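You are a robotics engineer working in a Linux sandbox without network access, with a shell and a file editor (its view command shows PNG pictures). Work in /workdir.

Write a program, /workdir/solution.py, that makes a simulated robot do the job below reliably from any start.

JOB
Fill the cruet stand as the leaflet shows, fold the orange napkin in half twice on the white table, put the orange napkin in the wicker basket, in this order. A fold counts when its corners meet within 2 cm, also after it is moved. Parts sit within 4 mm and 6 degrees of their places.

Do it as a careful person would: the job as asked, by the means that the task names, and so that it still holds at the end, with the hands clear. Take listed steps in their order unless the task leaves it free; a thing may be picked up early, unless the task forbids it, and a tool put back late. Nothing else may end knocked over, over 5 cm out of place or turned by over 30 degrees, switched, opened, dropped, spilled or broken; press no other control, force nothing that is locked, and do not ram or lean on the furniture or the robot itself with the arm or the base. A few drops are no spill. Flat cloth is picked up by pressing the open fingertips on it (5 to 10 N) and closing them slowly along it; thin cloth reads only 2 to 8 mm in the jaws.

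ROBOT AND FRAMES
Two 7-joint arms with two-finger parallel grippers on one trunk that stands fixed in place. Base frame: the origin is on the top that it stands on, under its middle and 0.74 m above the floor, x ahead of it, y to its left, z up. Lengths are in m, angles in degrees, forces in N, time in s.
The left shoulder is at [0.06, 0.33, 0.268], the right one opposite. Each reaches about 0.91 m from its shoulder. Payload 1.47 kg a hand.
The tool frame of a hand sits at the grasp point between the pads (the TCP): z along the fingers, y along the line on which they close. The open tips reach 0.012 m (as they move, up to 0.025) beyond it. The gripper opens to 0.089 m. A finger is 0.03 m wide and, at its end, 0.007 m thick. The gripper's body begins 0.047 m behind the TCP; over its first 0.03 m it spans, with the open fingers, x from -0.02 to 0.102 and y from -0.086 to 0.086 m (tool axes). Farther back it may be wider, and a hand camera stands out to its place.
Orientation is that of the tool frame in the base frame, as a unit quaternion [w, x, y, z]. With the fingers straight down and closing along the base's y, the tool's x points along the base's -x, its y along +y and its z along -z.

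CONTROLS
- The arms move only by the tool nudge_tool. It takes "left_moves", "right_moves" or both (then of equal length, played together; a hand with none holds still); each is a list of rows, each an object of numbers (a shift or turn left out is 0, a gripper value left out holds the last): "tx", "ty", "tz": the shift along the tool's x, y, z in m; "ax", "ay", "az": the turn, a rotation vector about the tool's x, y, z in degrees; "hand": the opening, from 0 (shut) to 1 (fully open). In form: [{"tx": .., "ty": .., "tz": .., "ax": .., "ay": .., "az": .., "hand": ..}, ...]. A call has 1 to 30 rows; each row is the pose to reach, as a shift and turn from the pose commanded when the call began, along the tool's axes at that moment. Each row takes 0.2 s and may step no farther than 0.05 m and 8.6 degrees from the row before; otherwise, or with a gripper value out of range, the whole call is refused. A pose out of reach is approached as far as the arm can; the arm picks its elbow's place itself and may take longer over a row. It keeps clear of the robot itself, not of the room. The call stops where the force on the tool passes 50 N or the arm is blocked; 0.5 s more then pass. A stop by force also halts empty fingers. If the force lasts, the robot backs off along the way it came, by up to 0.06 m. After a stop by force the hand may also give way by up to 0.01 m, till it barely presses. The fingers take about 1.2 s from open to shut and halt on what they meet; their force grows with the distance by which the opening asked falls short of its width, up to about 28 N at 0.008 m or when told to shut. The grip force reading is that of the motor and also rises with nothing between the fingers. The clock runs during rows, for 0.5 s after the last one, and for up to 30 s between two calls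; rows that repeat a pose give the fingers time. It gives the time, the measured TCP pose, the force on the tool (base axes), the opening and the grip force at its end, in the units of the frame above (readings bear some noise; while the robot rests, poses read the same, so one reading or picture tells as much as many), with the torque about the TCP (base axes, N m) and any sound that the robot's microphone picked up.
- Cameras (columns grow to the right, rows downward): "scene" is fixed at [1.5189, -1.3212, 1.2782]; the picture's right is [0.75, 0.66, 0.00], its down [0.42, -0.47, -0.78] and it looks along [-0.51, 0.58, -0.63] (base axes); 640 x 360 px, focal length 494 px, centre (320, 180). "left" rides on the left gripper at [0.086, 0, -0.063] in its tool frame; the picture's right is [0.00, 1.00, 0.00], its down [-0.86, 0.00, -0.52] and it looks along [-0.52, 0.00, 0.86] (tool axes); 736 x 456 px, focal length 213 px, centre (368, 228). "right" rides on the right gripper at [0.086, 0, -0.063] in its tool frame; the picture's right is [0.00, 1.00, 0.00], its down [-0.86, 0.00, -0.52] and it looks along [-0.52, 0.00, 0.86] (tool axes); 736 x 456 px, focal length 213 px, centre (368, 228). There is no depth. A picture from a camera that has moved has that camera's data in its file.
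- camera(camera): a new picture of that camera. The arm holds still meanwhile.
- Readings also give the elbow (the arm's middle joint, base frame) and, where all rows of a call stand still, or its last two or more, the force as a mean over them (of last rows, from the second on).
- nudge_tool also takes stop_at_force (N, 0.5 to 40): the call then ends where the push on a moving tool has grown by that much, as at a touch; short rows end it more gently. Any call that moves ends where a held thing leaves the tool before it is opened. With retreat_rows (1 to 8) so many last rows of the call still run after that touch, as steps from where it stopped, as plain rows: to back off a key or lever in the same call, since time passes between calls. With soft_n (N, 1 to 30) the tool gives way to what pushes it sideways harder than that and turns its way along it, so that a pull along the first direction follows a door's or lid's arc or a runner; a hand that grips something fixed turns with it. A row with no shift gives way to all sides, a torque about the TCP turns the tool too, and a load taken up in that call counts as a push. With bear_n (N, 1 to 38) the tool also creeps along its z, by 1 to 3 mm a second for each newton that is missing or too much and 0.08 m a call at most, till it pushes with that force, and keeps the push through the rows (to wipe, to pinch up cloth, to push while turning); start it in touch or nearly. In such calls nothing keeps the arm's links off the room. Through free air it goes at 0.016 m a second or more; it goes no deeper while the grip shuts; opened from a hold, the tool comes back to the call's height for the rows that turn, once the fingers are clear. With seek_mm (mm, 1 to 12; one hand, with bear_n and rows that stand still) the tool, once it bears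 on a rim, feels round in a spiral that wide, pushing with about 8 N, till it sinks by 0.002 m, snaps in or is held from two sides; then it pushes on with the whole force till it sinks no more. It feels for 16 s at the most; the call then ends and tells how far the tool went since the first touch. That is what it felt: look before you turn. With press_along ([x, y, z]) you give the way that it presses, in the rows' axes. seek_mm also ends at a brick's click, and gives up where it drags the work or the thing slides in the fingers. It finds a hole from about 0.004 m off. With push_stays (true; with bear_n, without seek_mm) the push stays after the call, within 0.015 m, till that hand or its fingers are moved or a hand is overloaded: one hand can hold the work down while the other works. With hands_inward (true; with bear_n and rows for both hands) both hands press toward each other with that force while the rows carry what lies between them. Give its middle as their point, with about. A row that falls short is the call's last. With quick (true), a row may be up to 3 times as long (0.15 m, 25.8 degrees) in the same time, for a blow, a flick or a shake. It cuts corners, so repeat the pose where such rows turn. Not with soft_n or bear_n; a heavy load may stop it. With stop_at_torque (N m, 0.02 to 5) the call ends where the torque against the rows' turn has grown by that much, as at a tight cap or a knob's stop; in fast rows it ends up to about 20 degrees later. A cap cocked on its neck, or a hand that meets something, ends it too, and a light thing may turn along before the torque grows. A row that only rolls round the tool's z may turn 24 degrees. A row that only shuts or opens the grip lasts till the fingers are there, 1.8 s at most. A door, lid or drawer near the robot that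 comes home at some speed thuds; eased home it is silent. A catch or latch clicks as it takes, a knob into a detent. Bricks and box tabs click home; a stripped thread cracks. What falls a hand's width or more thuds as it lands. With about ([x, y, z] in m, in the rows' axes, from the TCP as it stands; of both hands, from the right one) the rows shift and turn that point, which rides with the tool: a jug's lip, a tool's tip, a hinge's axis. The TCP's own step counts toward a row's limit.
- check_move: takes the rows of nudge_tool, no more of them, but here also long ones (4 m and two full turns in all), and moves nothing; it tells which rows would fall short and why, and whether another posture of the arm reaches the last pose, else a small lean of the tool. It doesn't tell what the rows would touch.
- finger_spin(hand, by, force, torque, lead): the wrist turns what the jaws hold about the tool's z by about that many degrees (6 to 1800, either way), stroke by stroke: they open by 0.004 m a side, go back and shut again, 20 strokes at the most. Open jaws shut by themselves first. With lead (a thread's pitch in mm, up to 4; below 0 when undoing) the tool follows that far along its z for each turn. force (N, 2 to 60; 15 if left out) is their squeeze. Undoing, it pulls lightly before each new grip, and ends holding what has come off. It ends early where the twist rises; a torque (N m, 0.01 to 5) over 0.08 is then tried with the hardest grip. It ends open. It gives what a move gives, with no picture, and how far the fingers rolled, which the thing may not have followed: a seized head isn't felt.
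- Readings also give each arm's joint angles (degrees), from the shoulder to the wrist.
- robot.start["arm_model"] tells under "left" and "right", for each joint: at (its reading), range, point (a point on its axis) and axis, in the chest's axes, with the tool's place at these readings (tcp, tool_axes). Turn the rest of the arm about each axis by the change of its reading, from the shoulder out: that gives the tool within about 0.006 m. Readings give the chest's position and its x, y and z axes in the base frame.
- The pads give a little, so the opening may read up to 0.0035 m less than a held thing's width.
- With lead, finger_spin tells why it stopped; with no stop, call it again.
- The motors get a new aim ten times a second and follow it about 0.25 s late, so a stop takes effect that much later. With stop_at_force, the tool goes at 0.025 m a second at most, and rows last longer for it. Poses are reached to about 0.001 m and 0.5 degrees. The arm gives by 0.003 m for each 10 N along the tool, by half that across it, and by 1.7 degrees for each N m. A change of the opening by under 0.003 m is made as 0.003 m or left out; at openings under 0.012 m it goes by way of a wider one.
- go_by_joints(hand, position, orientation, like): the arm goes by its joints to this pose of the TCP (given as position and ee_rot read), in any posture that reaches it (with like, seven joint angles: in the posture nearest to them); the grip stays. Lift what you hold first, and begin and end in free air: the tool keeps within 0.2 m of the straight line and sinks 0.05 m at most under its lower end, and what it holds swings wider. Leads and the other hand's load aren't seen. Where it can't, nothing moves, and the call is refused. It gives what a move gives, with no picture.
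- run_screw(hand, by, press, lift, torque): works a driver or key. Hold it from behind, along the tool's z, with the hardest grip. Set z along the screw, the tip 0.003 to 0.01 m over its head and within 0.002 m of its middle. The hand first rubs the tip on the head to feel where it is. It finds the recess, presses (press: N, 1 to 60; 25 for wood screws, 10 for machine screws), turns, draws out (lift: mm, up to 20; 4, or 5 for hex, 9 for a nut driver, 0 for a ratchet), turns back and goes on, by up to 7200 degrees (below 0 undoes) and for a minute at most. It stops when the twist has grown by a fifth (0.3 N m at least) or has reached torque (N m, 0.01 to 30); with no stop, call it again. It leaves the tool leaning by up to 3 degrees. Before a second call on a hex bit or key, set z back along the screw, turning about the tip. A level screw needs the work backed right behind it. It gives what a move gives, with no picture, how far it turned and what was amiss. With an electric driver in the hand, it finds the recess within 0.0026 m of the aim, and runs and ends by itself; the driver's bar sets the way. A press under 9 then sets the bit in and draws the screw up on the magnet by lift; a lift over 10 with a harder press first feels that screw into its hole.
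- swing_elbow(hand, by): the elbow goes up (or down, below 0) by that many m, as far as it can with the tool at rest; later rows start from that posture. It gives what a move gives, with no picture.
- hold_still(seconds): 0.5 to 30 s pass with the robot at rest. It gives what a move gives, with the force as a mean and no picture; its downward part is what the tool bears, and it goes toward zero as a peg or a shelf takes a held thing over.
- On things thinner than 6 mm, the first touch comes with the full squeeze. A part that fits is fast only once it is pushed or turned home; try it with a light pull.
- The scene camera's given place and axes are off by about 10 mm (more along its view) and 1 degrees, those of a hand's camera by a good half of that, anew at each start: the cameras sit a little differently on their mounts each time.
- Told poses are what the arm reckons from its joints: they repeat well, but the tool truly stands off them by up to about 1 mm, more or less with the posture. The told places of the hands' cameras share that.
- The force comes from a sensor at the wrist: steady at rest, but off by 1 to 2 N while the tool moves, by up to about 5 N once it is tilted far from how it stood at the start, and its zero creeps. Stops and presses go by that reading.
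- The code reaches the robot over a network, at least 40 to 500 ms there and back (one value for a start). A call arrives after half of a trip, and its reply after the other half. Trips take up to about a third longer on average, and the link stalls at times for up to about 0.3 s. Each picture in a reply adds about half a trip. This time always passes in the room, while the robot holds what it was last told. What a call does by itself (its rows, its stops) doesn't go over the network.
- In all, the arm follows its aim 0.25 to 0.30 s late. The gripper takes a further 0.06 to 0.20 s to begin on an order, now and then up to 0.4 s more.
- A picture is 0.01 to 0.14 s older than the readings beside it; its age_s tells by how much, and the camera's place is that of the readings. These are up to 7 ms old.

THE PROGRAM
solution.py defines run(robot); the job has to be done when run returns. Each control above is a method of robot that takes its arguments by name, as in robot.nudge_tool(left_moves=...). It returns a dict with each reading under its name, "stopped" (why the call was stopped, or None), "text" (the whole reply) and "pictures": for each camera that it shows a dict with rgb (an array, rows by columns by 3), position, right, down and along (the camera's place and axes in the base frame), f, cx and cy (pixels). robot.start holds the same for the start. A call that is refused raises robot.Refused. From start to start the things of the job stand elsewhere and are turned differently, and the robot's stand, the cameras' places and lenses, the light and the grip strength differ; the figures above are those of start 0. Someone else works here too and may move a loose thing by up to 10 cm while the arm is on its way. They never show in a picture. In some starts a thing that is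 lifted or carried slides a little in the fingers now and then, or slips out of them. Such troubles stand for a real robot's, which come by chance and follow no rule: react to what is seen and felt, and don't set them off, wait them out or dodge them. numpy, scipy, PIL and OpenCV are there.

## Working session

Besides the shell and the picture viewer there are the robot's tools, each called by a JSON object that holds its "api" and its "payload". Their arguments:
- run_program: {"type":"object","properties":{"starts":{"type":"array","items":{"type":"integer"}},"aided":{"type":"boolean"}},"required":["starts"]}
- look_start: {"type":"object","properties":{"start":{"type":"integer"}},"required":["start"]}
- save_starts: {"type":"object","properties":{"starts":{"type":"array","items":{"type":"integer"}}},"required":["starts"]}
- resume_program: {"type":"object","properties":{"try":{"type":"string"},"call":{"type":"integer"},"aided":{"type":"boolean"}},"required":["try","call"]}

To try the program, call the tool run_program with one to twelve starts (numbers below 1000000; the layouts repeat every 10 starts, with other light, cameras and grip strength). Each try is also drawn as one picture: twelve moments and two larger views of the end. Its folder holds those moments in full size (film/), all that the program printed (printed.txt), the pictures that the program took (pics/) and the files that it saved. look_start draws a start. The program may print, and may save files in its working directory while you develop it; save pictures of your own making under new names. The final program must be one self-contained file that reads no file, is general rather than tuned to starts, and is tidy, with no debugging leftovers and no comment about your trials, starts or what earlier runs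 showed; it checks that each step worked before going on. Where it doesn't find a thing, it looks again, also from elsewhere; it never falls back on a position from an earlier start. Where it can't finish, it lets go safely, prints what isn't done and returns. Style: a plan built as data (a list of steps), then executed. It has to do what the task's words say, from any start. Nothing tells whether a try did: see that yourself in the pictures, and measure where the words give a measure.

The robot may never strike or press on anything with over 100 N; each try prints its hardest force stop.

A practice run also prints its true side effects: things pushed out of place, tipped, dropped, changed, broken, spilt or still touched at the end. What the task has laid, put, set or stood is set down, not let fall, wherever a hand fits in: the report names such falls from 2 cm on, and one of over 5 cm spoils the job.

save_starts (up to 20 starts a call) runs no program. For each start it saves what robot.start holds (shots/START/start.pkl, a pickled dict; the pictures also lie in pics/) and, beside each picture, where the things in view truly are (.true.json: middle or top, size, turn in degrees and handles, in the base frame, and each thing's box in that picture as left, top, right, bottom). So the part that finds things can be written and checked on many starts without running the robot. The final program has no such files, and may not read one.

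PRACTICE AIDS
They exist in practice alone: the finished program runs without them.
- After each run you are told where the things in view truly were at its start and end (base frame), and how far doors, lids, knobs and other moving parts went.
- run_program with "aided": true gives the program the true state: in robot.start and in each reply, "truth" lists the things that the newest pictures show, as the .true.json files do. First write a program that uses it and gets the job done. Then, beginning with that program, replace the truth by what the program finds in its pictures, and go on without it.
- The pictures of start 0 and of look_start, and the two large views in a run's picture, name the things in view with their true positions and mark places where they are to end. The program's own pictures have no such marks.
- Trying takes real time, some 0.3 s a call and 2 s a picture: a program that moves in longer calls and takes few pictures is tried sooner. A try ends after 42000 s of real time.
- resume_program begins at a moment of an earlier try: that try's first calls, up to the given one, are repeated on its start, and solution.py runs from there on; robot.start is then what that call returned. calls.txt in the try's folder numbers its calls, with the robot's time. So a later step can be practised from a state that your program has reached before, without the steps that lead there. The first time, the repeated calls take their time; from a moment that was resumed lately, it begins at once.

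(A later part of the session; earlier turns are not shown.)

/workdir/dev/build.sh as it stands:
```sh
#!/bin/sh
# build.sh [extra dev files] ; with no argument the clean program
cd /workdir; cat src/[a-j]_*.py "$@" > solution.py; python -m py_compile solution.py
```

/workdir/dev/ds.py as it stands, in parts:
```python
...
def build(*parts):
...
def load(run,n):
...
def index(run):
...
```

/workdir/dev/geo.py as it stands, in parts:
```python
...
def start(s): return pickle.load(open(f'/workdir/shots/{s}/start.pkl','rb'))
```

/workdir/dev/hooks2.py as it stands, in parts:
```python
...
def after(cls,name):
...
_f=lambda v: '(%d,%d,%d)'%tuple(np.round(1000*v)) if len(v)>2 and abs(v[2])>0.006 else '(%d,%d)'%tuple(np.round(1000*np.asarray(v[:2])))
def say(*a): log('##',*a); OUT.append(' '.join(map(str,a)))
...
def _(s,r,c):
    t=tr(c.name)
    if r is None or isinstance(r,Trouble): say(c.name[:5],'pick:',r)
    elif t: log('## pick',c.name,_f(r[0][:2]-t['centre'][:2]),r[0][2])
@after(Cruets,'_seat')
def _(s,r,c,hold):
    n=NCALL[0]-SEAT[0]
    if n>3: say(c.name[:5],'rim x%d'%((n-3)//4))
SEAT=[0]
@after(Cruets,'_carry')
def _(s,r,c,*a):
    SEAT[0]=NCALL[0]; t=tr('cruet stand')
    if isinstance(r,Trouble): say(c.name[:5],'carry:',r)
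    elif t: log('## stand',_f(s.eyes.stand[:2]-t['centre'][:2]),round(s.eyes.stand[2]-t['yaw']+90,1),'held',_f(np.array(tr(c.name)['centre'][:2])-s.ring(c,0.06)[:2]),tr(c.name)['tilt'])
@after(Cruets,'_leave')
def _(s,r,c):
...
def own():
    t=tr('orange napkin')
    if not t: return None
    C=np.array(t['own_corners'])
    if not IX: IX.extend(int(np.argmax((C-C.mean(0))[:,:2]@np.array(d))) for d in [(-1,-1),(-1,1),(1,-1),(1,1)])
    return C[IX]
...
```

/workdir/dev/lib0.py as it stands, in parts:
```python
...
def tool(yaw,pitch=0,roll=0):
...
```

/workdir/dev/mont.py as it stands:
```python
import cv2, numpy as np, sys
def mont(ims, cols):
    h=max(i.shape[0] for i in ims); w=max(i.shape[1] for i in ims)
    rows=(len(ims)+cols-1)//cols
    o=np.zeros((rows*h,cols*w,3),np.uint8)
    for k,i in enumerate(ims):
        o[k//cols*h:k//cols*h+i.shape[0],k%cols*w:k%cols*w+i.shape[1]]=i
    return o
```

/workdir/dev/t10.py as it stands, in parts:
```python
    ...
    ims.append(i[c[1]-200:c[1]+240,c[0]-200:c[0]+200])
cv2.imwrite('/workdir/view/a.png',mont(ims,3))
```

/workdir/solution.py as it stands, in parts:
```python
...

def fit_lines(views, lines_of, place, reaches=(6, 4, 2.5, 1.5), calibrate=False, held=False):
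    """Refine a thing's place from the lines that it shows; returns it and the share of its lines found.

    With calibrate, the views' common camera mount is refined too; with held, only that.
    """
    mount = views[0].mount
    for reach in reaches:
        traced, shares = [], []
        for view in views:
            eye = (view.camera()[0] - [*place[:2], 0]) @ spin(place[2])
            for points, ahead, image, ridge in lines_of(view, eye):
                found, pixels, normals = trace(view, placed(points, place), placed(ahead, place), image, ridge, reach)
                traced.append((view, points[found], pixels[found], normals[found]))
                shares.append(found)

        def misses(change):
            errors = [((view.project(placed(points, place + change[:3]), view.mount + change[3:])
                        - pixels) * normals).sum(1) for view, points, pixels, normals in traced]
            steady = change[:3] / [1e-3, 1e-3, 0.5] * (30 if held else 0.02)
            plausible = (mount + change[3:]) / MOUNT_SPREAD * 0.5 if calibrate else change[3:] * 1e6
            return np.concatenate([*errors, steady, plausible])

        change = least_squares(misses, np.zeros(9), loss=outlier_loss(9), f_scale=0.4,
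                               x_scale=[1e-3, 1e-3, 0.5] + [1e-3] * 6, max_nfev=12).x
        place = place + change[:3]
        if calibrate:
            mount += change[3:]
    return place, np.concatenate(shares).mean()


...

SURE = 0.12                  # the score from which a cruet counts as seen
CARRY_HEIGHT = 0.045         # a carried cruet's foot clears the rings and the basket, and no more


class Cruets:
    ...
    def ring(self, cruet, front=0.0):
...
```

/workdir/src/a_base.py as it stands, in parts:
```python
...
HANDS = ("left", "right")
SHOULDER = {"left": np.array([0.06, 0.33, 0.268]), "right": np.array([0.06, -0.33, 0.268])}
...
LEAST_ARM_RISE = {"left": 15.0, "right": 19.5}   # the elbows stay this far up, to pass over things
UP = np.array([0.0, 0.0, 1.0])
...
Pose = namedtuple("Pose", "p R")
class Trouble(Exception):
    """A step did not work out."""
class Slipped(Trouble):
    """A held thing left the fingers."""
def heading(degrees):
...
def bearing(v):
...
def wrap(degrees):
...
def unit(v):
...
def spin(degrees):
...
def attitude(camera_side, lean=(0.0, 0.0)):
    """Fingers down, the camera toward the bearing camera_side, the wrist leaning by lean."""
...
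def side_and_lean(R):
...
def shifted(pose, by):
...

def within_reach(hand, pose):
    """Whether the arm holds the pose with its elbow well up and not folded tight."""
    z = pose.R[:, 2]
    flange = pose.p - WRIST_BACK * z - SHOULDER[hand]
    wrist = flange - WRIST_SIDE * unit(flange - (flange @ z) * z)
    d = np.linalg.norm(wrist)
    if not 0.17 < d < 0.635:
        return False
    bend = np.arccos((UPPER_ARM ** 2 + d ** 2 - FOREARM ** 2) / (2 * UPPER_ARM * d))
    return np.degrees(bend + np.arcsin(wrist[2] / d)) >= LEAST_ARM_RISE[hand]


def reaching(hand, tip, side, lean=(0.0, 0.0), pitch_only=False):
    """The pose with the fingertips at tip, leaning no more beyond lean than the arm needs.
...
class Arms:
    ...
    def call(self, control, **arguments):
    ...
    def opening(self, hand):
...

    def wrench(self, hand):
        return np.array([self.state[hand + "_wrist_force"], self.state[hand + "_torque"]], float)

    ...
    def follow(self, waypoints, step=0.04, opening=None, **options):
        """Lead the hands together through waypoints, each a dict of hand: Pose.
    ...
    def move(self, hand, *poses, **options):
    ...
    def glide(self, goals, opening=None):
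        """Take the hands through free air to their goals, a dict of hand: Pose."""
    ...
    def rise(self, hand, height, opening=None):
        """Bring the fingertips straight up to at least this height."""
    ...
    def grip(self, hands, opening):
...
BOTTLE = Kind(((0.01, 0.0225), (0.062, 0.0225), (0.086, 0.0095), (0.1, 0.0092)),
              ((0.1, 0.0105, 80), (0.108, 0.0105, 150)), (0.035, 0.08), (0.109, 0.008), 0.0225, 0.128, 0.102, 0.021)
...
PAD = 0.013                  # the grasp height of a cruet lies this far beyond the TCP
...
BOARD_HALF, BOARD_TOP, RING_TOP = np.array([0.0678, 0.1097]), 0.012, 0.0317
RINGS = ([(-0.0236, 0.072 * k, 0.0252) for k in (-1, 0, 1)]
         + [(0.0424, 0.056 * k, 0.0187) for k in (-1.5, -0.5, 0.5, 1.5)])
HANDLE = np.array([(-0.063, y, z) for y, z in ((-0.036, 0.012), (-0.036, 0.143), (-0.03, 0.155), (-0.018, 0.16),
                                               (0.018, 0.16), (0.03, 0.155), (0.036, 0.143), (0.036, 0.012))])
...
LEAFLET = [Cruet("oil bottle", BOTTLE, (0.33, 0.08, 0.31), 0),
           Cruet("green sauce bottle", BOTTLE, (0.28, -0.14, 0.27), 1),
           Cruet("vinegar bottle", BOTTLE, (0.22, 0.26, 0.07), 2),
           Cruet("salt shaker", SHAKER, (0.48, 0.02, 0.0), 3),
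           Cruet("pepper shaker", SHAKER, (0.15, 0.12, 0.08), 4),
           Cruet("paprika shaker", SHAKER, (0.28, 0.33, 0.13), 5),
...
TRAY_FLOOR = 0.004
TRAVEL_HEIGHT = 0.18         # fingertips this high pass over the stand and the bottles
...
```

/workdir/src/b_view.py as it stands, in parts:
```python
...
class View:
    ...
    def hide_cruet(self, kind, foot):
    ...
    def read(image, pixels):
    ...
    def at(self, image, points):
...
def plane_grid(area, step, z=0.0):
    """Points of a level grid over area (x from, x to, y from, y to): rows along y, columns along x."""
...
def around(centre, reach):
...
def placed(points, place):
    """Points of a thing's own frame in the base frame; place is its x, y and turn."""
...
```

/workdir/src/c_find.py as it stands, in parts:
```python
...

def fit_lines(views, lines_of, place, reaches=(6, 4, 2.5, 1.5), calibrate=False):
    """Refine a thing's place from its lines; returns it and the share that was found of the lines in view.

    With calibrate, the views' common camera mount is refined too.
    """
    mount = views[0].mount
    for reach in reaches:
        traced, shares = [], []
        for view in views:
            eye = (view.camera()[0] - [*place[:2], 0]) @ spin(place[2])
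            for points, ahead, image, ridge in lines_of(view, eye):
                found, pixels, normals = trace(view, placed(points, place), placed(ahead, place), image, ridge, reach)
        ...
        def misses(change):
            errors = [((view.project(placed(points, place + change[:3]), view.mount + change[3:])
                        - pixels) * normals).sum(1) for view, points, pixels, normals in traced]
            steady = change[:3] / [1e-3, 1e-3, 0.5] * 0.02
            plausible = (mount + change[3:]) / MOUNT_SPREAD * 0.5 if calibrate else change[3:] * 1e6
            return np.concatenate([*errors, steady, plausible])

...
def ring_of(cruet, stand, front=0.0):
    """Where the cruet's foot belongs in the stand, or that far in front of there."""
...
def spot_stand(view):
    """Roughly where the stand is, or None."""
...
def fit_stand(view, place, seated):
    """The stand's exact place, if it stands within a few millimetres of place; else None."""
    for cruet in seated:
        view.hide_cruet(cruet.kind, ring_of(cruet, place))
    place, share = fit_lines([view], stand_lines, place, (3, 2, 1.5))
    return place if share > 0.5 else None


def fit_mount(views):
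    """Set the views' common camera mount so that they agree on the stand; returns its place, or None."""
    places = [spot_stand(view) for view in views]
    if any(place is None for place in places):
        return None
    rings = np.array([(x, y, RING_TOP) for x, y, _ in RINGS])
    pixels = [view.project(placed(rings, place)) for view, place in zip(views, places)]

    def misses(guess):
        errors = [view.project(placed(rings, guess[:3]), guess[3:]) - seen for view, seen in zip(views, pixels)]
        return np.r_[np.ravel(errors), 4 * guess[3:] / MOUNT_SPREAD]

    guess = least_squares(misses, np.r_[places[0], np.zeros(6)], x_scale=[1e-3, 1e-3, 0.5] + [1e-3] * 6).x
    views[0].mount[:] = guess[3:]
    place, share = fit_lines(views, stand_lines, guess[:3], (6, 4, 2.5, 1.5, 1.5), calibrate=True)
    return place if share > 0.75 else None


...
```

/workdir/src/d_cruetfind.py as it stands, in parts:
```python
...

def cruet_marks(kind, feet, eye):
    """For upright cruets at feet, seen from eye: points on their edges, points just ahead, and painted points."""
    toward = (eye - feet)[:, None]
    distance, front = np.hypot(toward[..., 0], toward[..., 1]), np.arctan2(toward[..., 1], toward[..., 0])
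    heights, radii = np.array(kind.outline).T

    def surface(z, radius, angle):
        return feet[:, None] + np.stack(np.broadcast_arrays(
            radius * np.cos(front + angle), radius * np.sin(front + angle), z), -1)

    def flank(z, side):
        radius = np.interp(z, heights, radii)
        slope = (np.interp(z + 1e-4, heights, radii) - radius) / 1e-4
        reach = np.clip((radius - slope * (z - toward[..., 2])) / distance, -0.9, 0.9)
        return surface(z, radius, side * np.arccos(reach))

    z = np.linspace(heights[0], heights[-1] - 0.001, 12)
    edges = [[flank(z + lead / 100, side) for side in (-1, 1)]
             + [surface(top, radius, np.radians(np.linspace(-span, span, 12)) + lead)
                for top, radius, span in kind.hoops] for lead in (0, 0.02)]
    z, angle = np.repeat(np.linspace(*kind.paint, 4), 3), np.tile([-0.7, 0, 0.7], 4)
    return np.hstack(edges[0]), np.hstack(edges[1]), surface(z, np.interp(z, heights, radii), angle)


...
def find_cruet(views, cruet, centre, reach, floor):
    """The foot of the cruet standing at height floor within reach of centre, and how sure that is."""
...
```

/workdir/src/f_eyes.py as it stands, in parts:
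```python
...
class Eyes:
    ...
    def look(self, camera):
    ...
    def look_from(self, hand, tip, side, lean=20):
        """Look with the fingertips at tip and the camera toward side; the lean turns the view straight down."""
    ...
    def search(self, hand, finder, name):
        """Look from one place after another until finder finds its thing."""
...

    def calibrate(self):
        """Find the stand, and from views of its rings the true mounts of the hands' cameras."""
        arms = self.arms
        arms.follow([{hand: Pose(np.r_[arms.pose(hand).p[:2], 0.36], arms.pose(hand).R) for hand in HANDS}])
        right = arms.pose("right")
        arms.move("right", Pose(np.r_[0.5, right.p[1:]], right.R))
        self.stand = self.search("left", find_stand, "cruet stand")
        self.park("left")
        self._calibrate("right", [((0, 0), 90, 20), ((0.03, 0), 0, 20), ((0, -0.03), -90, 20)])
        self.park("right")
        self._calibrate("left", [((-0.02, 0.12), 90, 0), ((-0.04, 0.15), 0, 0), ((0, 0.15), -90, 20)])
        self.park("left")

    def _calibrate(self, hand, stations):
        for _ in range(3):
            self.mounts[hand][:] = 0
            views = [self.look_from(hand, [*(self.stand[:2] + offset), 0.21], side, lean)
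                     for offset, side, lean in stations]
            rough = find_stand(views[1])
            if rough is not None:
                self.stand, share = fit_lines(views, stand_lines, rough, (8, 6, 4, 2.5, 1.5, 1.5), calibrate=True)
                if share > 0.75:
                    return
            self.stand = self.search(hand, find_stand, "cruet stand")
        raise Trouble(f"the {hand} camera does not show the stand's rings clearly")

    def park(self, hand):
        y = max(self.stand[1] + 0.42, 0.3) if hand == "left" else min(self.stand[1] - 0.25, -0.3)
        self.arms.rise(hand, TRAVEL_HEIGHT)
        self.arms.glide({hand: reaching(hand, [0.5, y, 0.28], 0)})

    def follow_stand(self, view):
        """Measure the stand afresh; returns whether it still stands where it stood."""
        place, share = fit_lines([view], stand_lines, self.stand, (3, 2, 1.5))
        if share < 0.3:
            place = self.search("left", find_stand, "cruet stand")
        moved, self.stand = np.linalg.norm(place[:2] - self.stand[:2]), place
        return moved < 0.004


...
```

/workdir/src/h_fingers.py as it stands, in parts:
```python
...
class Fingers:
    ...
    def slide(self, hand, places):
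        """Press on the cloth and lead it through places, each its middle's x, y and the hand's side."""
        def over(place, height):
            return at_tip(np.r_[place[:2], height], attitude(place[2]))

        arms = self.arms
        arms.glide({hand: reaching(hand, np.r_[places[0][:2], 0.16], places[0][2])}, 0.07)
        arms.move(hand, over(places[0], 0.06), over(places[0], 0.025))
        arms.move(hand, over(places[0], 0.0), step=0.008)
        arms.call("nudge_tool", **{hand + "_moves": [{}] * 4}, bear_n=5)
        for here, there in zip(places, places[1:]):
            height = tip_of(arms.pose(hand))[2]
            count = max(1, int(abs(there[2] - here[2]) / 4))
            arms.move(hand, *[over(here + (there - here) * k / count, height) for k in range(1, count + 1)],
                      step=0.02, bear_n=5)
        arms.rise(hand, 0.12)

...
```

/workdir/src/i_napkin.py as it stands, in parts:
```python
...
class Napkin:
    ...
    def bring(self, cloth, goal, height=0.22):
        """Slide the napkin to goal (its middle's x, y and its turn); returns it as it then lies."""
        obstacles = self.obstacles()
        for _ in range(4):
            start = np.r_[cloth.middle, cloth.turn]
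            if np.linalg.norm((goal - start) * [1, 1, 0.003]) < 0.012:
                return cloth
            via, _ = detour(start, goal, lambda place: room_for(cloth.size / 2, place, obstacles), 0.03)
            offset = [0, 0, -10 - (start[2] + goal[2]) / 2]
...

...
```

```bash
cd /workdir; python - <<'E'
p='src/c_find.py'; s=open(p).read()
s=s.replace('''reaches=(6, 4, 2.5, 1.5), calibrate=False):''','''reaches=(6, 4, 2.5, 1.5), calibrate=False, held=False):''')
s=s.replace("With calibrate, the views' common camera mount is refined too.","With calibrate, the views' common camera mount is refined too; with held, the place hardly is.")
s=s.replace("change[:3] / [1e-3, 1e-3, 0.5] * 0.02","change[:3] / [1e-3, 1e-3, 0.5] * (30 if held else 0.02)")
s=s.replace('''def fit_mount(views):
    """Set the views' common camera mount so that they agree on the stand; returns its place, or None."""''','''def fit_mount(views, known=None):
    """Set the views' common camera mount so that they agree on the stand's place; returns that, or None."""''')
s=s.replace('''    return place if share > 0.75 else None
''','''    if known is not None and np.linalg.norm(place[:2] - known[:2]) < 0.006:
        place, share = fit_lines(views, stand_lines, known, (5, 2.5, 1.5), calibrate=True, held=True)
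    return place if share > 0.75 else None
''')
open(p,'w').write(s)

p='src/a_base.py'; s=open(p).read()
s=s.replace('''def within_reach(hand, pose):
    """Whether the arm holds the pose with its elbow well up and not folded tight."""''','''def within_reach(hand, pose, rise=None):
    """Whether the arm holds the pose with its upper arm rising enough, and not folded tight."""''')
s=s.replace(">= LEAST_ARM_RISE[hand]",">= (rise or LEAST_ARM_RISE[hand])")
s=s.replace('''    def wrench(self, hand):''','''    def settle(self, hand, **options):
        """Stand still for a moment; returns the force and the torque on the tool."""
        self.call("nudge_tool", **{hand + "_moves": [{}] * 4}, **options)
        return self.wrench(hand)

    def wrench(self, hand):''')
open(p,'w').write(s)

p='src/f_eyes.py'; s=open(p).read()
a=s.index('    def calibrate(self):'); b=s.index('    def park(self')
s=s[:a]+'''    def calibrate(self):
        """Find the stand, and from views of its rings the true mounts of the hands' cameras."""
        arms = self.arms
        arms.follow([{hand: Pose(np.r_[arms.pose(hand).p[:2], 0.36], arms.pose(hand).R) for hand in HANDS}])
        right = arms.pose("right")
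        arms.move("right", Pose(np.r_[0.5, right.p[1:]], right.R))
        self.stand = self.search("left", spot_stand, "cruet stand")
        self.park("left")
        self._calibrate("right", [((0, 0), 90, 20), ((0.03, 0), 0, 20), ((0, -0.03), -90, 20)], known=False)
        self._calibrate("left", [((-0.02, 0.12), 90, 0), ((-0.04, 0.15), 0, 0), ((0, 0.15), -90, 20)], known=True)

    def _calibrate(self, hand, stations, known):
        for attempt in range(3):
            self.mounts[hand][:] = 0
            views = [self.look_from(hand, [*(self.stand[:2] + offset), 0.21 + 0.015 * attempt], side, lean)
                     for offset, side, lean in stations]
            place = fit_mount(views, self.stand if known else None)
            if place is not None:
                self.stand = place
                return self.park(hand)
            self.stand, known = self.search(hand, spot_stand, "cruet stand"), False
        raise Trouble(f"the {hand} camera does not show the stand's rings clearly")

'''+s[b:]
a=s.index('    def follow_stand(self'); 
s=s[:a]+'''    def stand_stays(self, view, seated):
        """Whether the stand shows where it stood; a slight shift is taken note of."""
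        place = fit_stand(view, self.stand, seated)
        shift = np.inf if place is None else np.linalg.norm(place[:2] - self.stand[:2])
        if 0.0025 < shift < 0.005:
            self.stand = place
        return shift < 0.005

    def find_stand_again(self, hand, seated):
        """Find the stand by its rings or, once the bottles hide those, by the outer two bottles."""
        def finder(view):
            if len(seated) < 3:
                return spot_stand(view)
            (first, sure), (last, surer) = (find_cruet([view], cruet, self.stand, 0.2, BOARD_TOP)
                                            for cruet in (LEAFLET[0], LEAFLET[2]))
            turn = wrap(bearing(last - first) - 90)
            middle = (first + last)[:2] / 2 - RINGS[1][0] * heading(turn)
            return np.r_[middle, turn] if min(sure, surer) > SURE else None

        for height in (0.22, 0.2, 0.26):
            view = self.look_from(hand, [self.stand[0] + 0.06, self.stand[1], height], 0, 10)
            rough = finder(view)
            self.stand = self.search(hand, finder, "cruet stand") if rough is None else rough
            place = fit_stand(view, self.stand, seated)
            if place is not None and height < 0.22:
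                self.stand = place
                return
        raise Trouble("the stand does not show clearly")


def detour(start, goal, clearance, enough):
    """A place to go by, so that the way from start to goal keeps clear of things; places may hold a turn."""
    share = np.linspace(0, 1, 11)[:, None]
    enough = min(enough, clearance(start), clearance(goal))

    def cost(via):
        room = min(map(clearance, np.vstack([start + (via - start) * share, via + (goal - via) * share])))
        length = np.linalg.norm((via - start)[:2]) + np.linalg.norm((goal - via)[:2])
        return length - 20 * min(room, enough) + 1e-4 * np.linalg.norm(via - (start + goal) / 2)

    choices = [middle + np.arange(-0.15, 0.16, 0.03) for middle in (start + goal)[:2] / 2]
    choices += [np.linspace(first, last, 3) for first, last in zip(start[2:], goal[2:])]
    return min(map(np.array, itertools.product(*choices)), key=cost)
'''
s=s.replace('''        for height in (0.22, 0.2, 0.26):
            view = self.look_from(hand, [self.stand[0] + 0.06, self.stand[1], height], 0, 10)
            rough = finder(view)
            self.stand = self.search(hand, finder, "cruet stand") if rough is None else rough
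            place = fit_stand(view, self.stand, seated)
            if place is not None and height < 0.22:
                self.stand = place
                return
''','''        for height in (0.2, 0.22, 0.19, 0.25):
            before = self.stand
            view = self.look_from(hand, [before[0] + 0.04, before[1], height], 0, 10)
            rough = finder(view)
            self.stand = self.search(hand, finder, "cruet stand") if rough is None else rough
            place = fit_stand(view, self.stand, seated)
            if place is not None and np.linalg.norm(place[:2] - before[:2]) < 0.02:
                self.stand = place
                return
''')
open(p,'w').write(s)
p='src/c_find.py'; s=open(p).read()
s=s.replace("return place if share > 0.5 else None","return place if share > 0.4 else None")
open(p,'w').write(s)
p='src/d_cruetfind.py'; s=open(p).read()
s=s.replace("def cruet_marks(","SURE = 0.12                  # the score from which a cruet counts as seen\n\n\ndef cruet_marks(",1)
open(p,'w').write(s)
p='src/i_napkin.py'; s=open(p).read()
s=s.replace("via, _ = detour(","via = detour(")
open(p,'w').write(s)
p='src/h_fingers.py'; s=open(p).read()
s=s.replace('''arms.call("nudge_tool", **{hand + "_moves": [{}] * 4}, bear_n=5)''','arms.settle(hand, bear_n=5)')
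open(p,'w').write(s)
E
cat > src/g_cruets.py <<'E'


# ------------------------------------------------------------------ filling the stand

CARRY_HEIGHT = 0.05          # a carried cruet's foot clears the rings and the basket, and little more
OVER_LEAFLET = 27.0          # the rise of the upper arm at which it passes over the leaflet
MOST_LEAN = 10.5             # a hand that leans more would touch the bottles in the stand


class Hold(namedtuple("Hold", "foot grasp")):
    """A cruet in the hand: where its foot was, and the hand's pose, as it was grasped."""

    def pose(self, place, height, side=None):
        """The hand's pose that has the foot over place, turned so that the camera is toward side."""
        turn = spin(0 if side is None else side - side_and_lean(self.grasp.R)[0])
        return Pose(np.r_[place[:2], height] + turn @ (self.grasp.p - self.foot), turn @ self.grasp.R)


class Cruets:
    """Takes the cruets from the tray to their rings, with the right hand."""

    hand = "right"

    def __init__(self, arms, eyes):
        self.arms, self.eyes = arms, eyes
        self.feet = {}
        self.seated = []

    def survey(self):
        """Find every cruet that is not in the stand yet."""
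        missing = [cruet for cruet in LEAFLET if cruet not in self.seated]
        beside = self.eyes.stand[:2] + [0.19, -0.26]
        for spot, reach in ((beside, 0.22), (beside + [0, 0.18], 0.28), (beside - [0, 0.12], 0.28)):
            views = [self.eyes.look_from(self.hand, [spot[0], spot[1] - 0.07, 0.2], -90),
                     self.eyes.look_from(self.hand, [spot[0] + 0.03, spot[1], 0.2], 0)]
            for cruet in list(missing):
                foot, score = find_cruet(views, cruet, spot, reach, TRAY_FLOOR)
                if score > SURE:
                    self.feet[cruet] = foot
                    missing.remove(cruet)
            if not missing:
                return
        if any(cruet not in self.feet for cruet in missing):
            raise Trouble("not found standing: " + ", ".join(cruet.name for cruet in missing))

    def put_in_stand(self, cruet):
        arms, hand = self.arms, self.hand
        for _ in range(10):
            try:
                hold = self._pick(cruet)
                if hold is None:
                    continue
                if cruet.kind is not BOTTLE and np.linalg.norm(side_and_lean(hold.grasp.R)[1]) > MOST_LEAN:
                    self._set_down(cruet, hold, self._nearer_place(cruet))
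                elif not (self._bring_to_stand(cruet, hold) and self._seat(cruet, hold)):
                    self._set_down(cruet, hold, hold.foot)
                    self.eyes.find_stand_again(hand, self.seated)
                elif self._leave(cruet):
                    return
            except Slipped:
                arms.grip([hand], cruet.kind.grasp_width + 0.025)
                self.feet[cruet] = np.r_[(arms.pose(hand).p + PAD * arms.pose(hand).R[:, 2])[:2], TRAY_FLOOR]
                arms.rise(hand, cruet.kind.height + 0.03)
        raise Trouble(f"the {cruet.name} did not get into its ring")

    def _grasp(self, kind, foot):
        side = bearing(foot - SHOULDER[self.hand])
        for lean in range(0, 40, 2):
            R = attitude(side, -lean * heading(side))
            pose = Pose(foot + UP * kind.grasp - PAD * R[:, 2], R)
            if all(within_reach(self.hand, shifted(pose, UP * up), OVER_LEAFLET) for up in (0, 0.06)):
                return pose
        raise Trouble("a cruet stands out of reach")

    def _pick(self, cruet):
        """Grasp and lift the cruet; returns the Hold, or None where it has to be approached anew."""
        arms, hand, kind = self.arms, self.hand, cruet.kind
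        expected = self.feet[cruet]
        grasp = self._grasp(kind, expected)
        arms.rise(hand, TRAVEL_HEIGHT)
        high = reaching(hand, np.r_[expected[:2], TRAVEL_HEIGHT], *side_and_lean(grasp.R))
        arms.glide({hand: high}, kind.grasp_width + 0.026)
        arms.move(hand, shifted(grasp, UP * 0.062))
        above = self.eyes.look(hand)
        foot, score = find_cruet([above], cruet, expected, 0.13, expected[2])
        if score < SURE:
            del self.feet[cruet]
            self.survey()
            return None
        self.feet[cruet] = foot
        if np.linalg.norm(foot - expected) > 0.012:
            return None
        grasp = self._grasp(kind, foot)
        if arms.move(hand, shifted(grasp, UP * 0.05), grasp, step=0.01, stop_at_force=5):
            return None
        close = self.eyes.look(hand)
        if find_cruet([close], cruet, foot, 0.005, foot[2])[1] < SURE:
            return None
        foot = max((find_cruet([above, close], cruet, foot, 0.006, floor) for floor in {0.0, foot[2]}),
                   key=lambda found: found[1] + 2 * found[0][2])[0]
        arms.move(hand, self._grasp(kind, foot))
        arms.grip([hand], 0.0)
        grasp = arms.pose(hand)
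        if abs(arms.opening(hand) - kind.grasp_width) > 0.006:
            raise Slipped("the fingers missed")
        hold = Hold(foot + grasp.R[:, 1] * ((grasp.p - foot) @ grasp.R[:, 1]), grasp)
        arms.move(hand, hold.pose(hold.foot, CARRY_HEIGHT), step=0.01)
        self._check_hold(kind)
        return hold

    def _check_hold(self, kind):
        if self.arms.opening(self.hand) < kind.grasp_width - 0.008:
            raise Slipped("the fingers are empty")

    def _clearance(self, cruet):
        """A function that tells how far the cruet, carried at a place, keeps from the other tall things."""
        stand = self.eyes.stand
        others = [(*(ring_of(other, stand) if other in self.seated else foot)[:2], other.kind.radius)
                  for other, foot in self.feet.items() if other != cruet]
        others = np.array(others + [(*post[:2], 0.005) for post in placed(HANDLE, stand)])
        return lambda place: (np.linalg.norm(others[:, :2] - place, axis=1) - others[:, 2]).min() - cruet.kind.radius

    def _nearer_place(self, cruet):
        """Among the places that other cruets have left, one that has room and is easier to reach."""
        clearance = self._clearance(cruet)
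        return min((self.feet[other] for other in self.seated), key=lambda foot: max(
            np.linalg.norm(foot - SHOULDER[self.hand]), 0.7) - 2 * min(clearance(foot[:2]), 0.03))

    def _carry(self, cruet, hold, goal, side=None):
        here = (self.arms.pose(self.hand).p + self.arms.pose(self.hand).R @ hold.grasp.R.T @ (hold.foot - hold.grasp.p))
        via = detour(here[:2], goal[:2], self._clearance(cruet), 0.03)
        self.arms.move(self.hand, *[hold.pose(place, CARRY_HEIGHT, side) for place in (via, goal)], step=0.025)
        self._check_hold(cruet.kind)

    def _bring_to_stand(self, cruet, hold):
        """Carry the cruet to the front of its ring; returns whether the stand is seen in its place."""
        entry = ring_of(cruet, self.eyes.stand, 0.06)
        self._carry(cruet, hold, entry, self.eyes.stand[2])
        view = self.eyes.look(self.hand)
        view.hide_cruet(cruet.kind, np.r_[entry[:2], CARRY_HEIGHT])
        return self.eyes.stand_stays(view, self.seated)

    def _seat(self, cruet, hold):
        """Lower the cruet into its ring; on the rim, feel which side bears and shift away. Returns whether it is in."""
        arms, hand, stand = self.arms, self.hand, self.eyes.stand
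        aim, height = ring_of(cruet, stand)[:2], CARRY_HEIGHT
        for _ in range(6):
            arms.move(hand, hold.pose(aim, height, stand[2]), step=0.02)
            unloaded = arms.settle(hand)
            self._check_hold(cruet.kind)
            arms.move(hand, hold.pose(aim, BOARD_TOP - 0.005, stand[2]), step=0.01, stop_at_force=3)
            height = arms.pose(hand).p[2] - hold.pose(aim, 0.0).p[2]
            if height < RING_TOP - 0.004:
                return True
            force, torque = arms.settle(hand, bear_n=4, push_stays=True) - unloaded
            torque -= np.cross(np.r_[aim, RING_TOP] - arms.pose(hand).p, force)
            arms.move(hand, shifted(arms.pose(hand), UP * 0.007))
            aim, height = aim - 0.0015 * unit(np.array([-torque[1], torque[0]])), height + 0.007
        arms.move(hand, *[hold.pose(ring_of(cruet, stand, front), CARRY_HEIGHT, stand[2]) for front in (0, 0.06)],
                  step=0.02)
        return False

    def _set_down(self, cruet, hold, place):
        side = side_and_lean(hold.grasp.R)[0]
        self._carry(cruet, hold, place, side)
        self.arms.move(self.hand, hold.pose(place, -0.005, side), step=0.01, stop_at_force=3)
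        self._release(cruet)
        self.feet[cruet] = place

    def _release(self, cruet):
        self._check_hold(cruet.kind)
        self.arms.grip([self.hand], cruet.kind.grasp_width + 0.014)
        self.arms.rise(self.hand, cruet.kind.height + BOARD_TOP + 0.02)

    def _leave(self, cruet):
        """Let go and rise; returns whether the cruet is seen standing in its ring."""
        eyes = self.eyes
        self._release(cruet)
        view = eyes.look(self.hand)
        foot, score = find_cruet([view], cruet, ring_of(cruet, eyes.stand), 0.003, BOARD_TOP)
        if not eyes.stand_stays(view, self.seated + [cruet]):
            eyes.find_stand_again(self.hand, self.seated)
        if score > 0.6 * SURE and np.linalg.norm(foot - ring_of(cruet, eyes.stand)) < 0.01:
            self.seated.append(cruet)
            return True
        self.feet[cruet] = foot
        return False
E
grep -n "find_stand\b\|follow_stand\|\.ring(" src/*.py dev/hooks2.py dev/mock30.py; sed -n 1,60p dev/mock30.py
```

```text
dev/hooks2.py:61:    elif t: log('## stand',_f(s.eyes.stand[:2]-t['centre'][:2]),round(s.eyes.stand[2]-t['yaw']+90,1),'held',_f(np.array(tr(c.name)['centre'][:2])-s.ring(c,0.06)[:2]),tr(c.name)['tilt'])
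dev/mock30.py:30:    S.View=lambda *a: None; S.find_stand=lambda v: st; S.fit_lines=lambda *a,**k:(st,1); S.find_basket=lambda v: np.r_[B['top'][:2],B['yaw']-90]
import sys; sys.path.insert(0,'/workdir/dev')
from mock import *
import collide, io, contextlib, importlib, time
os.makedirs('/tmp/mock',exist_ok=True); os.chdir('/tmp/mock')
import solution as S
class M(Mock):
    def __init__(s,k):
        super().__init__(k); s.T={t['name']:t for t in s.start['truth']}; s.W=collide.world(s.T); s.near={}; s.calls=s.pics=0; s.st['time_s']=0
        ty=s.T['white table']['top'][1]; s.W['leaflet']=collide.cKDTree(collide.box((-.1,.1),(-.21,.21),(0,.265))*[0,1,1]+[0.25,ty-.35,0])
    def nudge_tool(s,left_moves=None,right_moves=None,**kw):
        st0=dict(s.st); n=len(left_moves or right_moves); tag=S.TAG(); s.calls+=1
        for i in sorted(set(list(range(1,n,3))+[n])):
            s.st=dict(st0); r=super().nudge_tool(left_moves and left_moves[:i],right_moves and right_moves[:i],**kw)
            for h in ('left','right'):
                if abs(s.st[h+'_joint angles'][6])>165: s.near[tag+' J7'+h]=int(s.st[h+'_joint angles'][6])
                P=S.Pose(np.array(s.st[h+'_position']),Rot.from_quat(np.roll(s.st[h+'_ee_rot'],-1)).as_matrix())
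                if (left_moves if h=='left' else right_moves):
                    k=dict(S.LEAST_ARM_RISE); S.LEAST_ARM_RISE[h]-=4
                    if not S.within_reach(h,P): s.near[tag+' reach'+h]=P.p.round(2).tolist()
                    S.LEAST_ARM_RISE.update(k)
            for name,d in collide.gaps(s.st,s.W).items():
                if d<0.012 and not ('put_in_stand' in tag and name=='r-stand'): key=tag+' '+name; s.near[key]=min(s.near.get(key,99),int(d*1000))
        if '_pick' in tag and (right_moves or [{}])[-1].get('hand')==0: s.st['right_opening']=sys._getframe(4).f_locals.get('kind',None).grasp_width if 'kind' in sys._getframe(4).f_locals else 0.025
        if 'pinch' in tag and (left_moves or [{}])[-1].get('hand')==0: s.st['left_opening']=s.st['right_opening']=0.004
        return dict(s.st)
    def camera(s,camera): s.pics+=1; return {'pictures':{camera:{'rgb':np.zeros((2,2,3),np.uint8)}}}
def patch(m):
    T=m.T; st=np.r_[T['cruet stand']['centre'][:2],T['cruet stand']['yaw']-90]; B=T['wicker basket inside']
    N={'p':np.r_[T['orange napkin']['centre'][:2],0],'h':np.array([.1715,.1715])}
    S.View=lambda *a: None; S.find_stand=lambda v: st; S.fit_lines=lambda *a,**k:(st,1); S.find_basket=lambda v: np.r_[B['top'][:2],B['yaw']-90]
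    S.find_cruet=lambda v,c,centre,reach,floor:(np.r_[next(t for n,t in T.items() if c.name in n)['centre'][:2],.004],.3)
    S.spot_napkin=lambda v:N['p'][:2]; S.find_table_edge=lambda v:T['white table']['top'][1]+.595
    def rim(v,near,in_basket=False):
        t=np.linspace(-1,1,150); e=t*0+1; P=np.vstack([np.c_[t,e],np.c_[t,-e],np.c_[e,t],np.c_[-e,t]])*N['h']@S.spin(N['p'][2])[:2,:2].T+(near if in_basket else N['p'][:2]); return P,np.ones(len(P),bool)
    S.napkin_rim=rim
    def slide(s,h,pl): O[0](s,h,pl); N['p']=N['p']+pl[-1]-pl[0]; m.near.setdefault('slides',[]).append(N['p'].round(3).tolist())
    def lay(s,ends,f,*a,**k): O[1](s,ends,f,*a,**k); N['p'][:2]+=f*.085; N['h']=np.array([.088,.1715 if len(ends)==2 else .088])
    S.Fingers.slide,S.Fingers.lay_over=slide,lay
O=S.Fingers.slide,S.Fingers.lay_over
for k in [int(a) for a in sys.argv[1:]] or range(10):
    m=M(k); patch(m); o=io.StringIO(); S.OUT.clear(); t0=time.time()
    with contextlib.redirect_stdout(o): S.run(m)
    print(k,m.calls,m.pics,int(m.st['time_s']),'%.0fs'%(time.time()-t0),o.getvalue().strip()[:700].replace('The stand is filled, and the napkin lies folded in the basket.\n','OK '),m.near)
```

```bash
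cd /workdir; python - <<'E'
p='src/g_cruets.py'; s=open(p).read()
s=s.replace('''        return Pose(np.r_[place[:2], height] + turn @ (self.grasp.p - self.foot), turn @ self.grasp.R)
''','''        return Pose(np.r_[place[:2], height] + turn @ (self.grasp.p - self.foot), turn @ self.grasp.R)

    def foot_at(self, pose):
        return pose.p + pose.R @ self.grasp.R.T @ (self.foot - self.grasp.p)
''')
s=s.replace('''        here = (self.arms.pose(self.hand).p + self.arms.pose(self.hand).R @ hold.grasp.R.T @ (hold.foot - hold.grasp.p))
        via = detour(here[:2], goal[:2],''','''        via = detour(hold.foot_at(self.arms.pose(self.hand))[:2], goal[:2],''')
s=s.replace("height = arms.pose(hand).p[2] - hold.pose(aim, 0.0).p[2]","height = hold.foot_at(arms.pose(hand))[2]")
open(p,'w').write(s)
p='dev/hooks2.py'; s=open(p).read()
s=s.replace("_f(r[0][:2]-t['centre'][:2]),r[0][2])","_f(r.foot[:2]-t['centre'][:2]),round(r.foot[2],3),'lean',side_and_lean(r.grasp.R)[1].round())")
s=s.replace("    if n>3: say(c.name[:5],'rim x%d'%((n-3)//4))","    if n>3: say(c.name[:5],'rim x%d'%((n-3)//5),'' if r is True else r)")
s=s.replace("@after(Cruets,'_carry')","@after(Cruets,'_bring_to_stand')").replace("if isinstance(r,Trouble): say(c.name[:5],'carry:',r)","if r is not True and r is not np.True_: say(c.name[:5],'carry:',r)").replace("s.ring(c,0.06)","ring_of(c,s.eyes.stand,0.06)")
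s=s.replace("@after(Cruets,'_leave')","@after(Cruets,'_set_down')\ndef _(s,r,c,*a): say(c.name[:5],'setdown')\n@after(Eyes,'find_stand_again')\ndef _(s,r,*a): say('again',r or '',s.stand.round(4))\n@after(Cruets,'_leave')")
open(p,'w').write(s)
p='dev/mock30.py'; s=open(p).read()
s=s.replace("S.View=lambda *a: None; S.find_stand=lambda v: st;","S.View=lambda *a: S.namedtuple('V','hide_cruet')(lambda *a:0); S.spot_stand=S.fit_stand=S.fit_mount=lambda *a: st;")
s=s.replace("(np.r_[next(t for n,t in T.items() if c.name in n)['centre'][:2],.004],.3)","(np.r_[centre[:2] if reach<.2 else next(t for n,t in T.items() if c.name in n)['centre'][:2],floor],.3)")
open(p,'w').write(s)
E
dev/build.sh dev/hooks2.py; timeout 500 python dev/mock30.py 0 2 3 8 9 2>&1 | cut -c1-700; for s in 0 3 5 6 8 12; do echo == $s; grep -E '^## (F1|F2|BASKET|o )' runs/029_start$s/log.txt | tr '\n' ' '; echo; done
```

```text
0 197 52 380 5s OK o 4.0 4.0  o 4.0  o 4.0 {'slides': [[0.4, 0.25, -25.0], [0.44, 0.245, 0.0], [0.682, 0.27, 184.0]]}
2 197 52 380 6s OK o 4.0 4.0  o 4.0  o 4.0 {'slides': [[0.41, 0.18, -25.0], [0.44, 0.145, 0.0], [0.708, 0.148, 178.0]], 'put_in_basket/spread/nudge_tool reachleft': [0.65, -0.15, 0.05], 'put_in_basket/look_down/rise/nudge_tool reachleft': [0.65, -0.15, 0.06]}
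3 197 52 381 5s OK o 4.0 4.0  o 4.0  o 4.0 {'calibrate/nudge_tool J7left': -172, 'calibrate/park/glide/nudge_tool J7left': -166, 'slides': [[0.395, 0.405, -15.0], [0.44, 0.445, -0.0], [0.696, 0.391, 183.0]]}
8 208 54 394 5s OK peppe setdown o 4.0 4.0  o 4.0  o 4.0 {'slides': [[0.4, 0.18, -30.0], [0.44, 0.145, 0.0], [0.651, 0.151, 190.0]], 'put_in_basket/spread/nudge_tool reachleft': [0.66, -0.15, 0.05], 'put_in_basket/look_down/rise/nudge_tool reachleft': [0.65, -0.15, 0.14]}
9 208 54 396 4s OK peppe setdown o 4.0 4.0  o 4.0  o 4.0 {'slides': [[0.415, 0.18, -25.0], [0.44, 0.145, 0.0], [0.715, 0.176, 178.0]], 'put_in_basket/spread/nudge_tool reachleft': [0.66, -0.13, 0.05], 'put_in_basket/look_down/rise/nudge_tool reachleft': [0.65, -0.12, 0.21]}
== 0
## o 2.0 2.0  ## F1 R (-11,6) L (1,-9) | ## o 4.4  ## F2 (-12,4) (-8,-5) (-4,1) MAX 12 z 23 | ## o 12.8  ## BASKET (13,2) (5,3) (8,-5) MAX 13 z 41 | 
== 3
## o 2.3 2.3  ## F1 R (-15,0) L (8,-13) | ## o 4.3  ## F2 (-14,0) (-4,-5) (-10,-6,7) MAX 14 z 22 | ## o 13.7  ## BASKET (8,-49) (-4,-55) (0,-51) MAX 55 z 42 | 
== 5
## o 1.9 2.4  ## F1 R (-12,3) L (4,-9) | ## o 4.0  ## F2 (-12,3) (-3,-2) (-6,-3) MAX 12 z 23 | ## o 13.7  ## BASKET (13,-14) (5,-19) (8,-18) MAX 20 z 32 | 
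== 6
## o 2.4 2.4  ## F1 R (-15,0) L (10,-17) | ## o 5.3  ## F2 (-15,0) (3,1) (-7,-2) MAX 18 z 20 | ## o 4.8  ## BASKET (14,3) (-2,-3) (4,0) MAX 17 z 40 | 
== 8
## o 1.9 2.4  ## F1 R (-14,1) L (9,-15) | ## o 5.1  ## F2 (-13,1) (1,-1) (-7,-1) MAX 14 z 23 | ## o 13.5  ## BASKET (13,3) (0,-3) (7,2) MAX 14 z 37 | 
== 12
## o 2.0 2.0  ## F1 R (-14,1) L (6,-16) | ## o 5.3  ## F2 (-15,1) (-5,-2) (-7,-3) MAX 15 z 25 | ## o 14.0  ## BASKET (15,1) (3,-1) (6,1) MAX 15 z 40 | 
```

```bash
cd /workdir; cat > dev/t11.py <<'E'
from ds import *
S=build('a_base','b_view')
ims=[]
for run in sys.argv[1:]:
    ix=[(n,t) for n,c,t in index(run) if t.startswith('put_in_basket')]
    v=load(run,ix[-1][0]); V=view(S,v,v['mount']); C=np.array(v['T']['orange napkin']['own_corners']); b=v['T']['wicker basket inside']['top']
    g=S.plane_grid(S.around(b,.15),.0007,.012); i=np.clip(V.at(V.tone,g)*220,0,255).astype(np.uint8)[...,::-1].copy()
    for k,c in enumerate(C): cv2.putText(i,str(int(c[2]*1000)),tuple(((c[:2]-g[0,0,:2])/.0007).astype(int)),0,.4,(255,0,0),1); cv2.circle(i,tuple(((c[:2]-g[0,0,:2])/.0007).astype(int)),2,(255,0,0),-1)
    cv2.putText(i,run,(5,15),0,.5,(0,0,0),1); ims.append(i)
cv2.imwrite('/workdir/view/a.png',mont(ims,3))
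E
cd dev; python t11.py 029_start{0,3,5,6,8,12} && echo ok; grep 'put_in_basket' ../runs/029_start3/log.txt | tail -16 | sed 's/put_in_basket//; s/J\[.*\]//' | cut -c1-190
```

```text
ok
255 418.8 /take/poise   L4 [0.6529, 0.3291, 0.0845] F[-0.3, 0.5, 0.7] M[-0.08, -0.04, -0.01] o0.0889 g0.1   
256 pic v054 left /take
257 419.9 /take/pinch   L1 [0.6533, 0.3286, 0.0585] F[-0.1, 0.6, 1.0] M[-0.09, -0.03, 0.0] o0.0889 g0.1   
258 421.5 /take/pinch   L5 [0.6518, 0.3285, 0.0198] F[-0.4, 0.5, 0.8] M[-0.08, -0.05, 0.0] o0.0889 g0.0   
259 423.4 /take/pinch/_level  {'bear_n': 8, 'push_stays': True} L6 [0.6529, 0.3293, 0.0137] F[-1.4, 1.6, 6.9] M[0.21, 0.02, 0.04] o0.0893 g0.5   
260 424.8 /take/pinch/_level  {'bear_n': 8, 'push_stays': True} L4 [0.6536, 0.3297, 0.0131] F[-2.2, 1.6, 8.8] M[0.15, 0.08, -0.02] o0.0897 g1.4   
261 429.4 /take/pinch  {'bear_n': 8} L20 [0.6521, 0.3707, 0.0271] F[0.0, -1.2, 7.3] M[0.0, -0.06, -0.01] o0.014 g24.2   
262 431.3 /take/pinch   L6 [0.6489, 0.3716, 0.0279] F[-0.2, 0.3, 2.0] M[-0.07, -0.05, -0.01] o0.0137 g24.6   
263 432.9    L5 [0.6492, 0.3732, 0.0651] F[-0.4, 0.7, 0.4] M[-0.1, -0.04, -0.01] o0.0137 g23.6   
264 435.8    L11 [0.6533, 0.2825, 0.0994] F[-0.4, 0.7, 0.7] M[-0.11, -0.05, 0.0] o0.0137 g23.6   
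265 438.6    L11 [0.6628, 0.1618, 0.1004] F[-0.5, 0.7, 0.6] M[-0.09, -0.05, 0.01] o0.0137 g23.3   
266 441.3    L10 [0.6658, 0.1029, 0.0426] F[-0.4, 0.8, 0.7] M[-0.11, -0.04, 0.01] o0.0133 g22.6   
267 443.3 /spread   L7 [0.6666, 0.085, 0.0431] F[-0.5, 0.6, 1.2] M[-0.08, -0.08, -0.01] o0.0359 g0.0   
268 445.6 /look_down/rise   L7 [0.6672, 0.0848, 0.2053] F[-0.1, 0.6, 1.0] M[-0.07, -0.01, 0.0] o0.0359 g0.0   
269 448.0 /look_down/glide   L8 [0.6628, 0.1399, 0.228] F[-0.2, 0.9, 1.1] M[-0.08, 0.03, -0.04] o0.0889 g0.1   
270 pic v055 left /look_down
```

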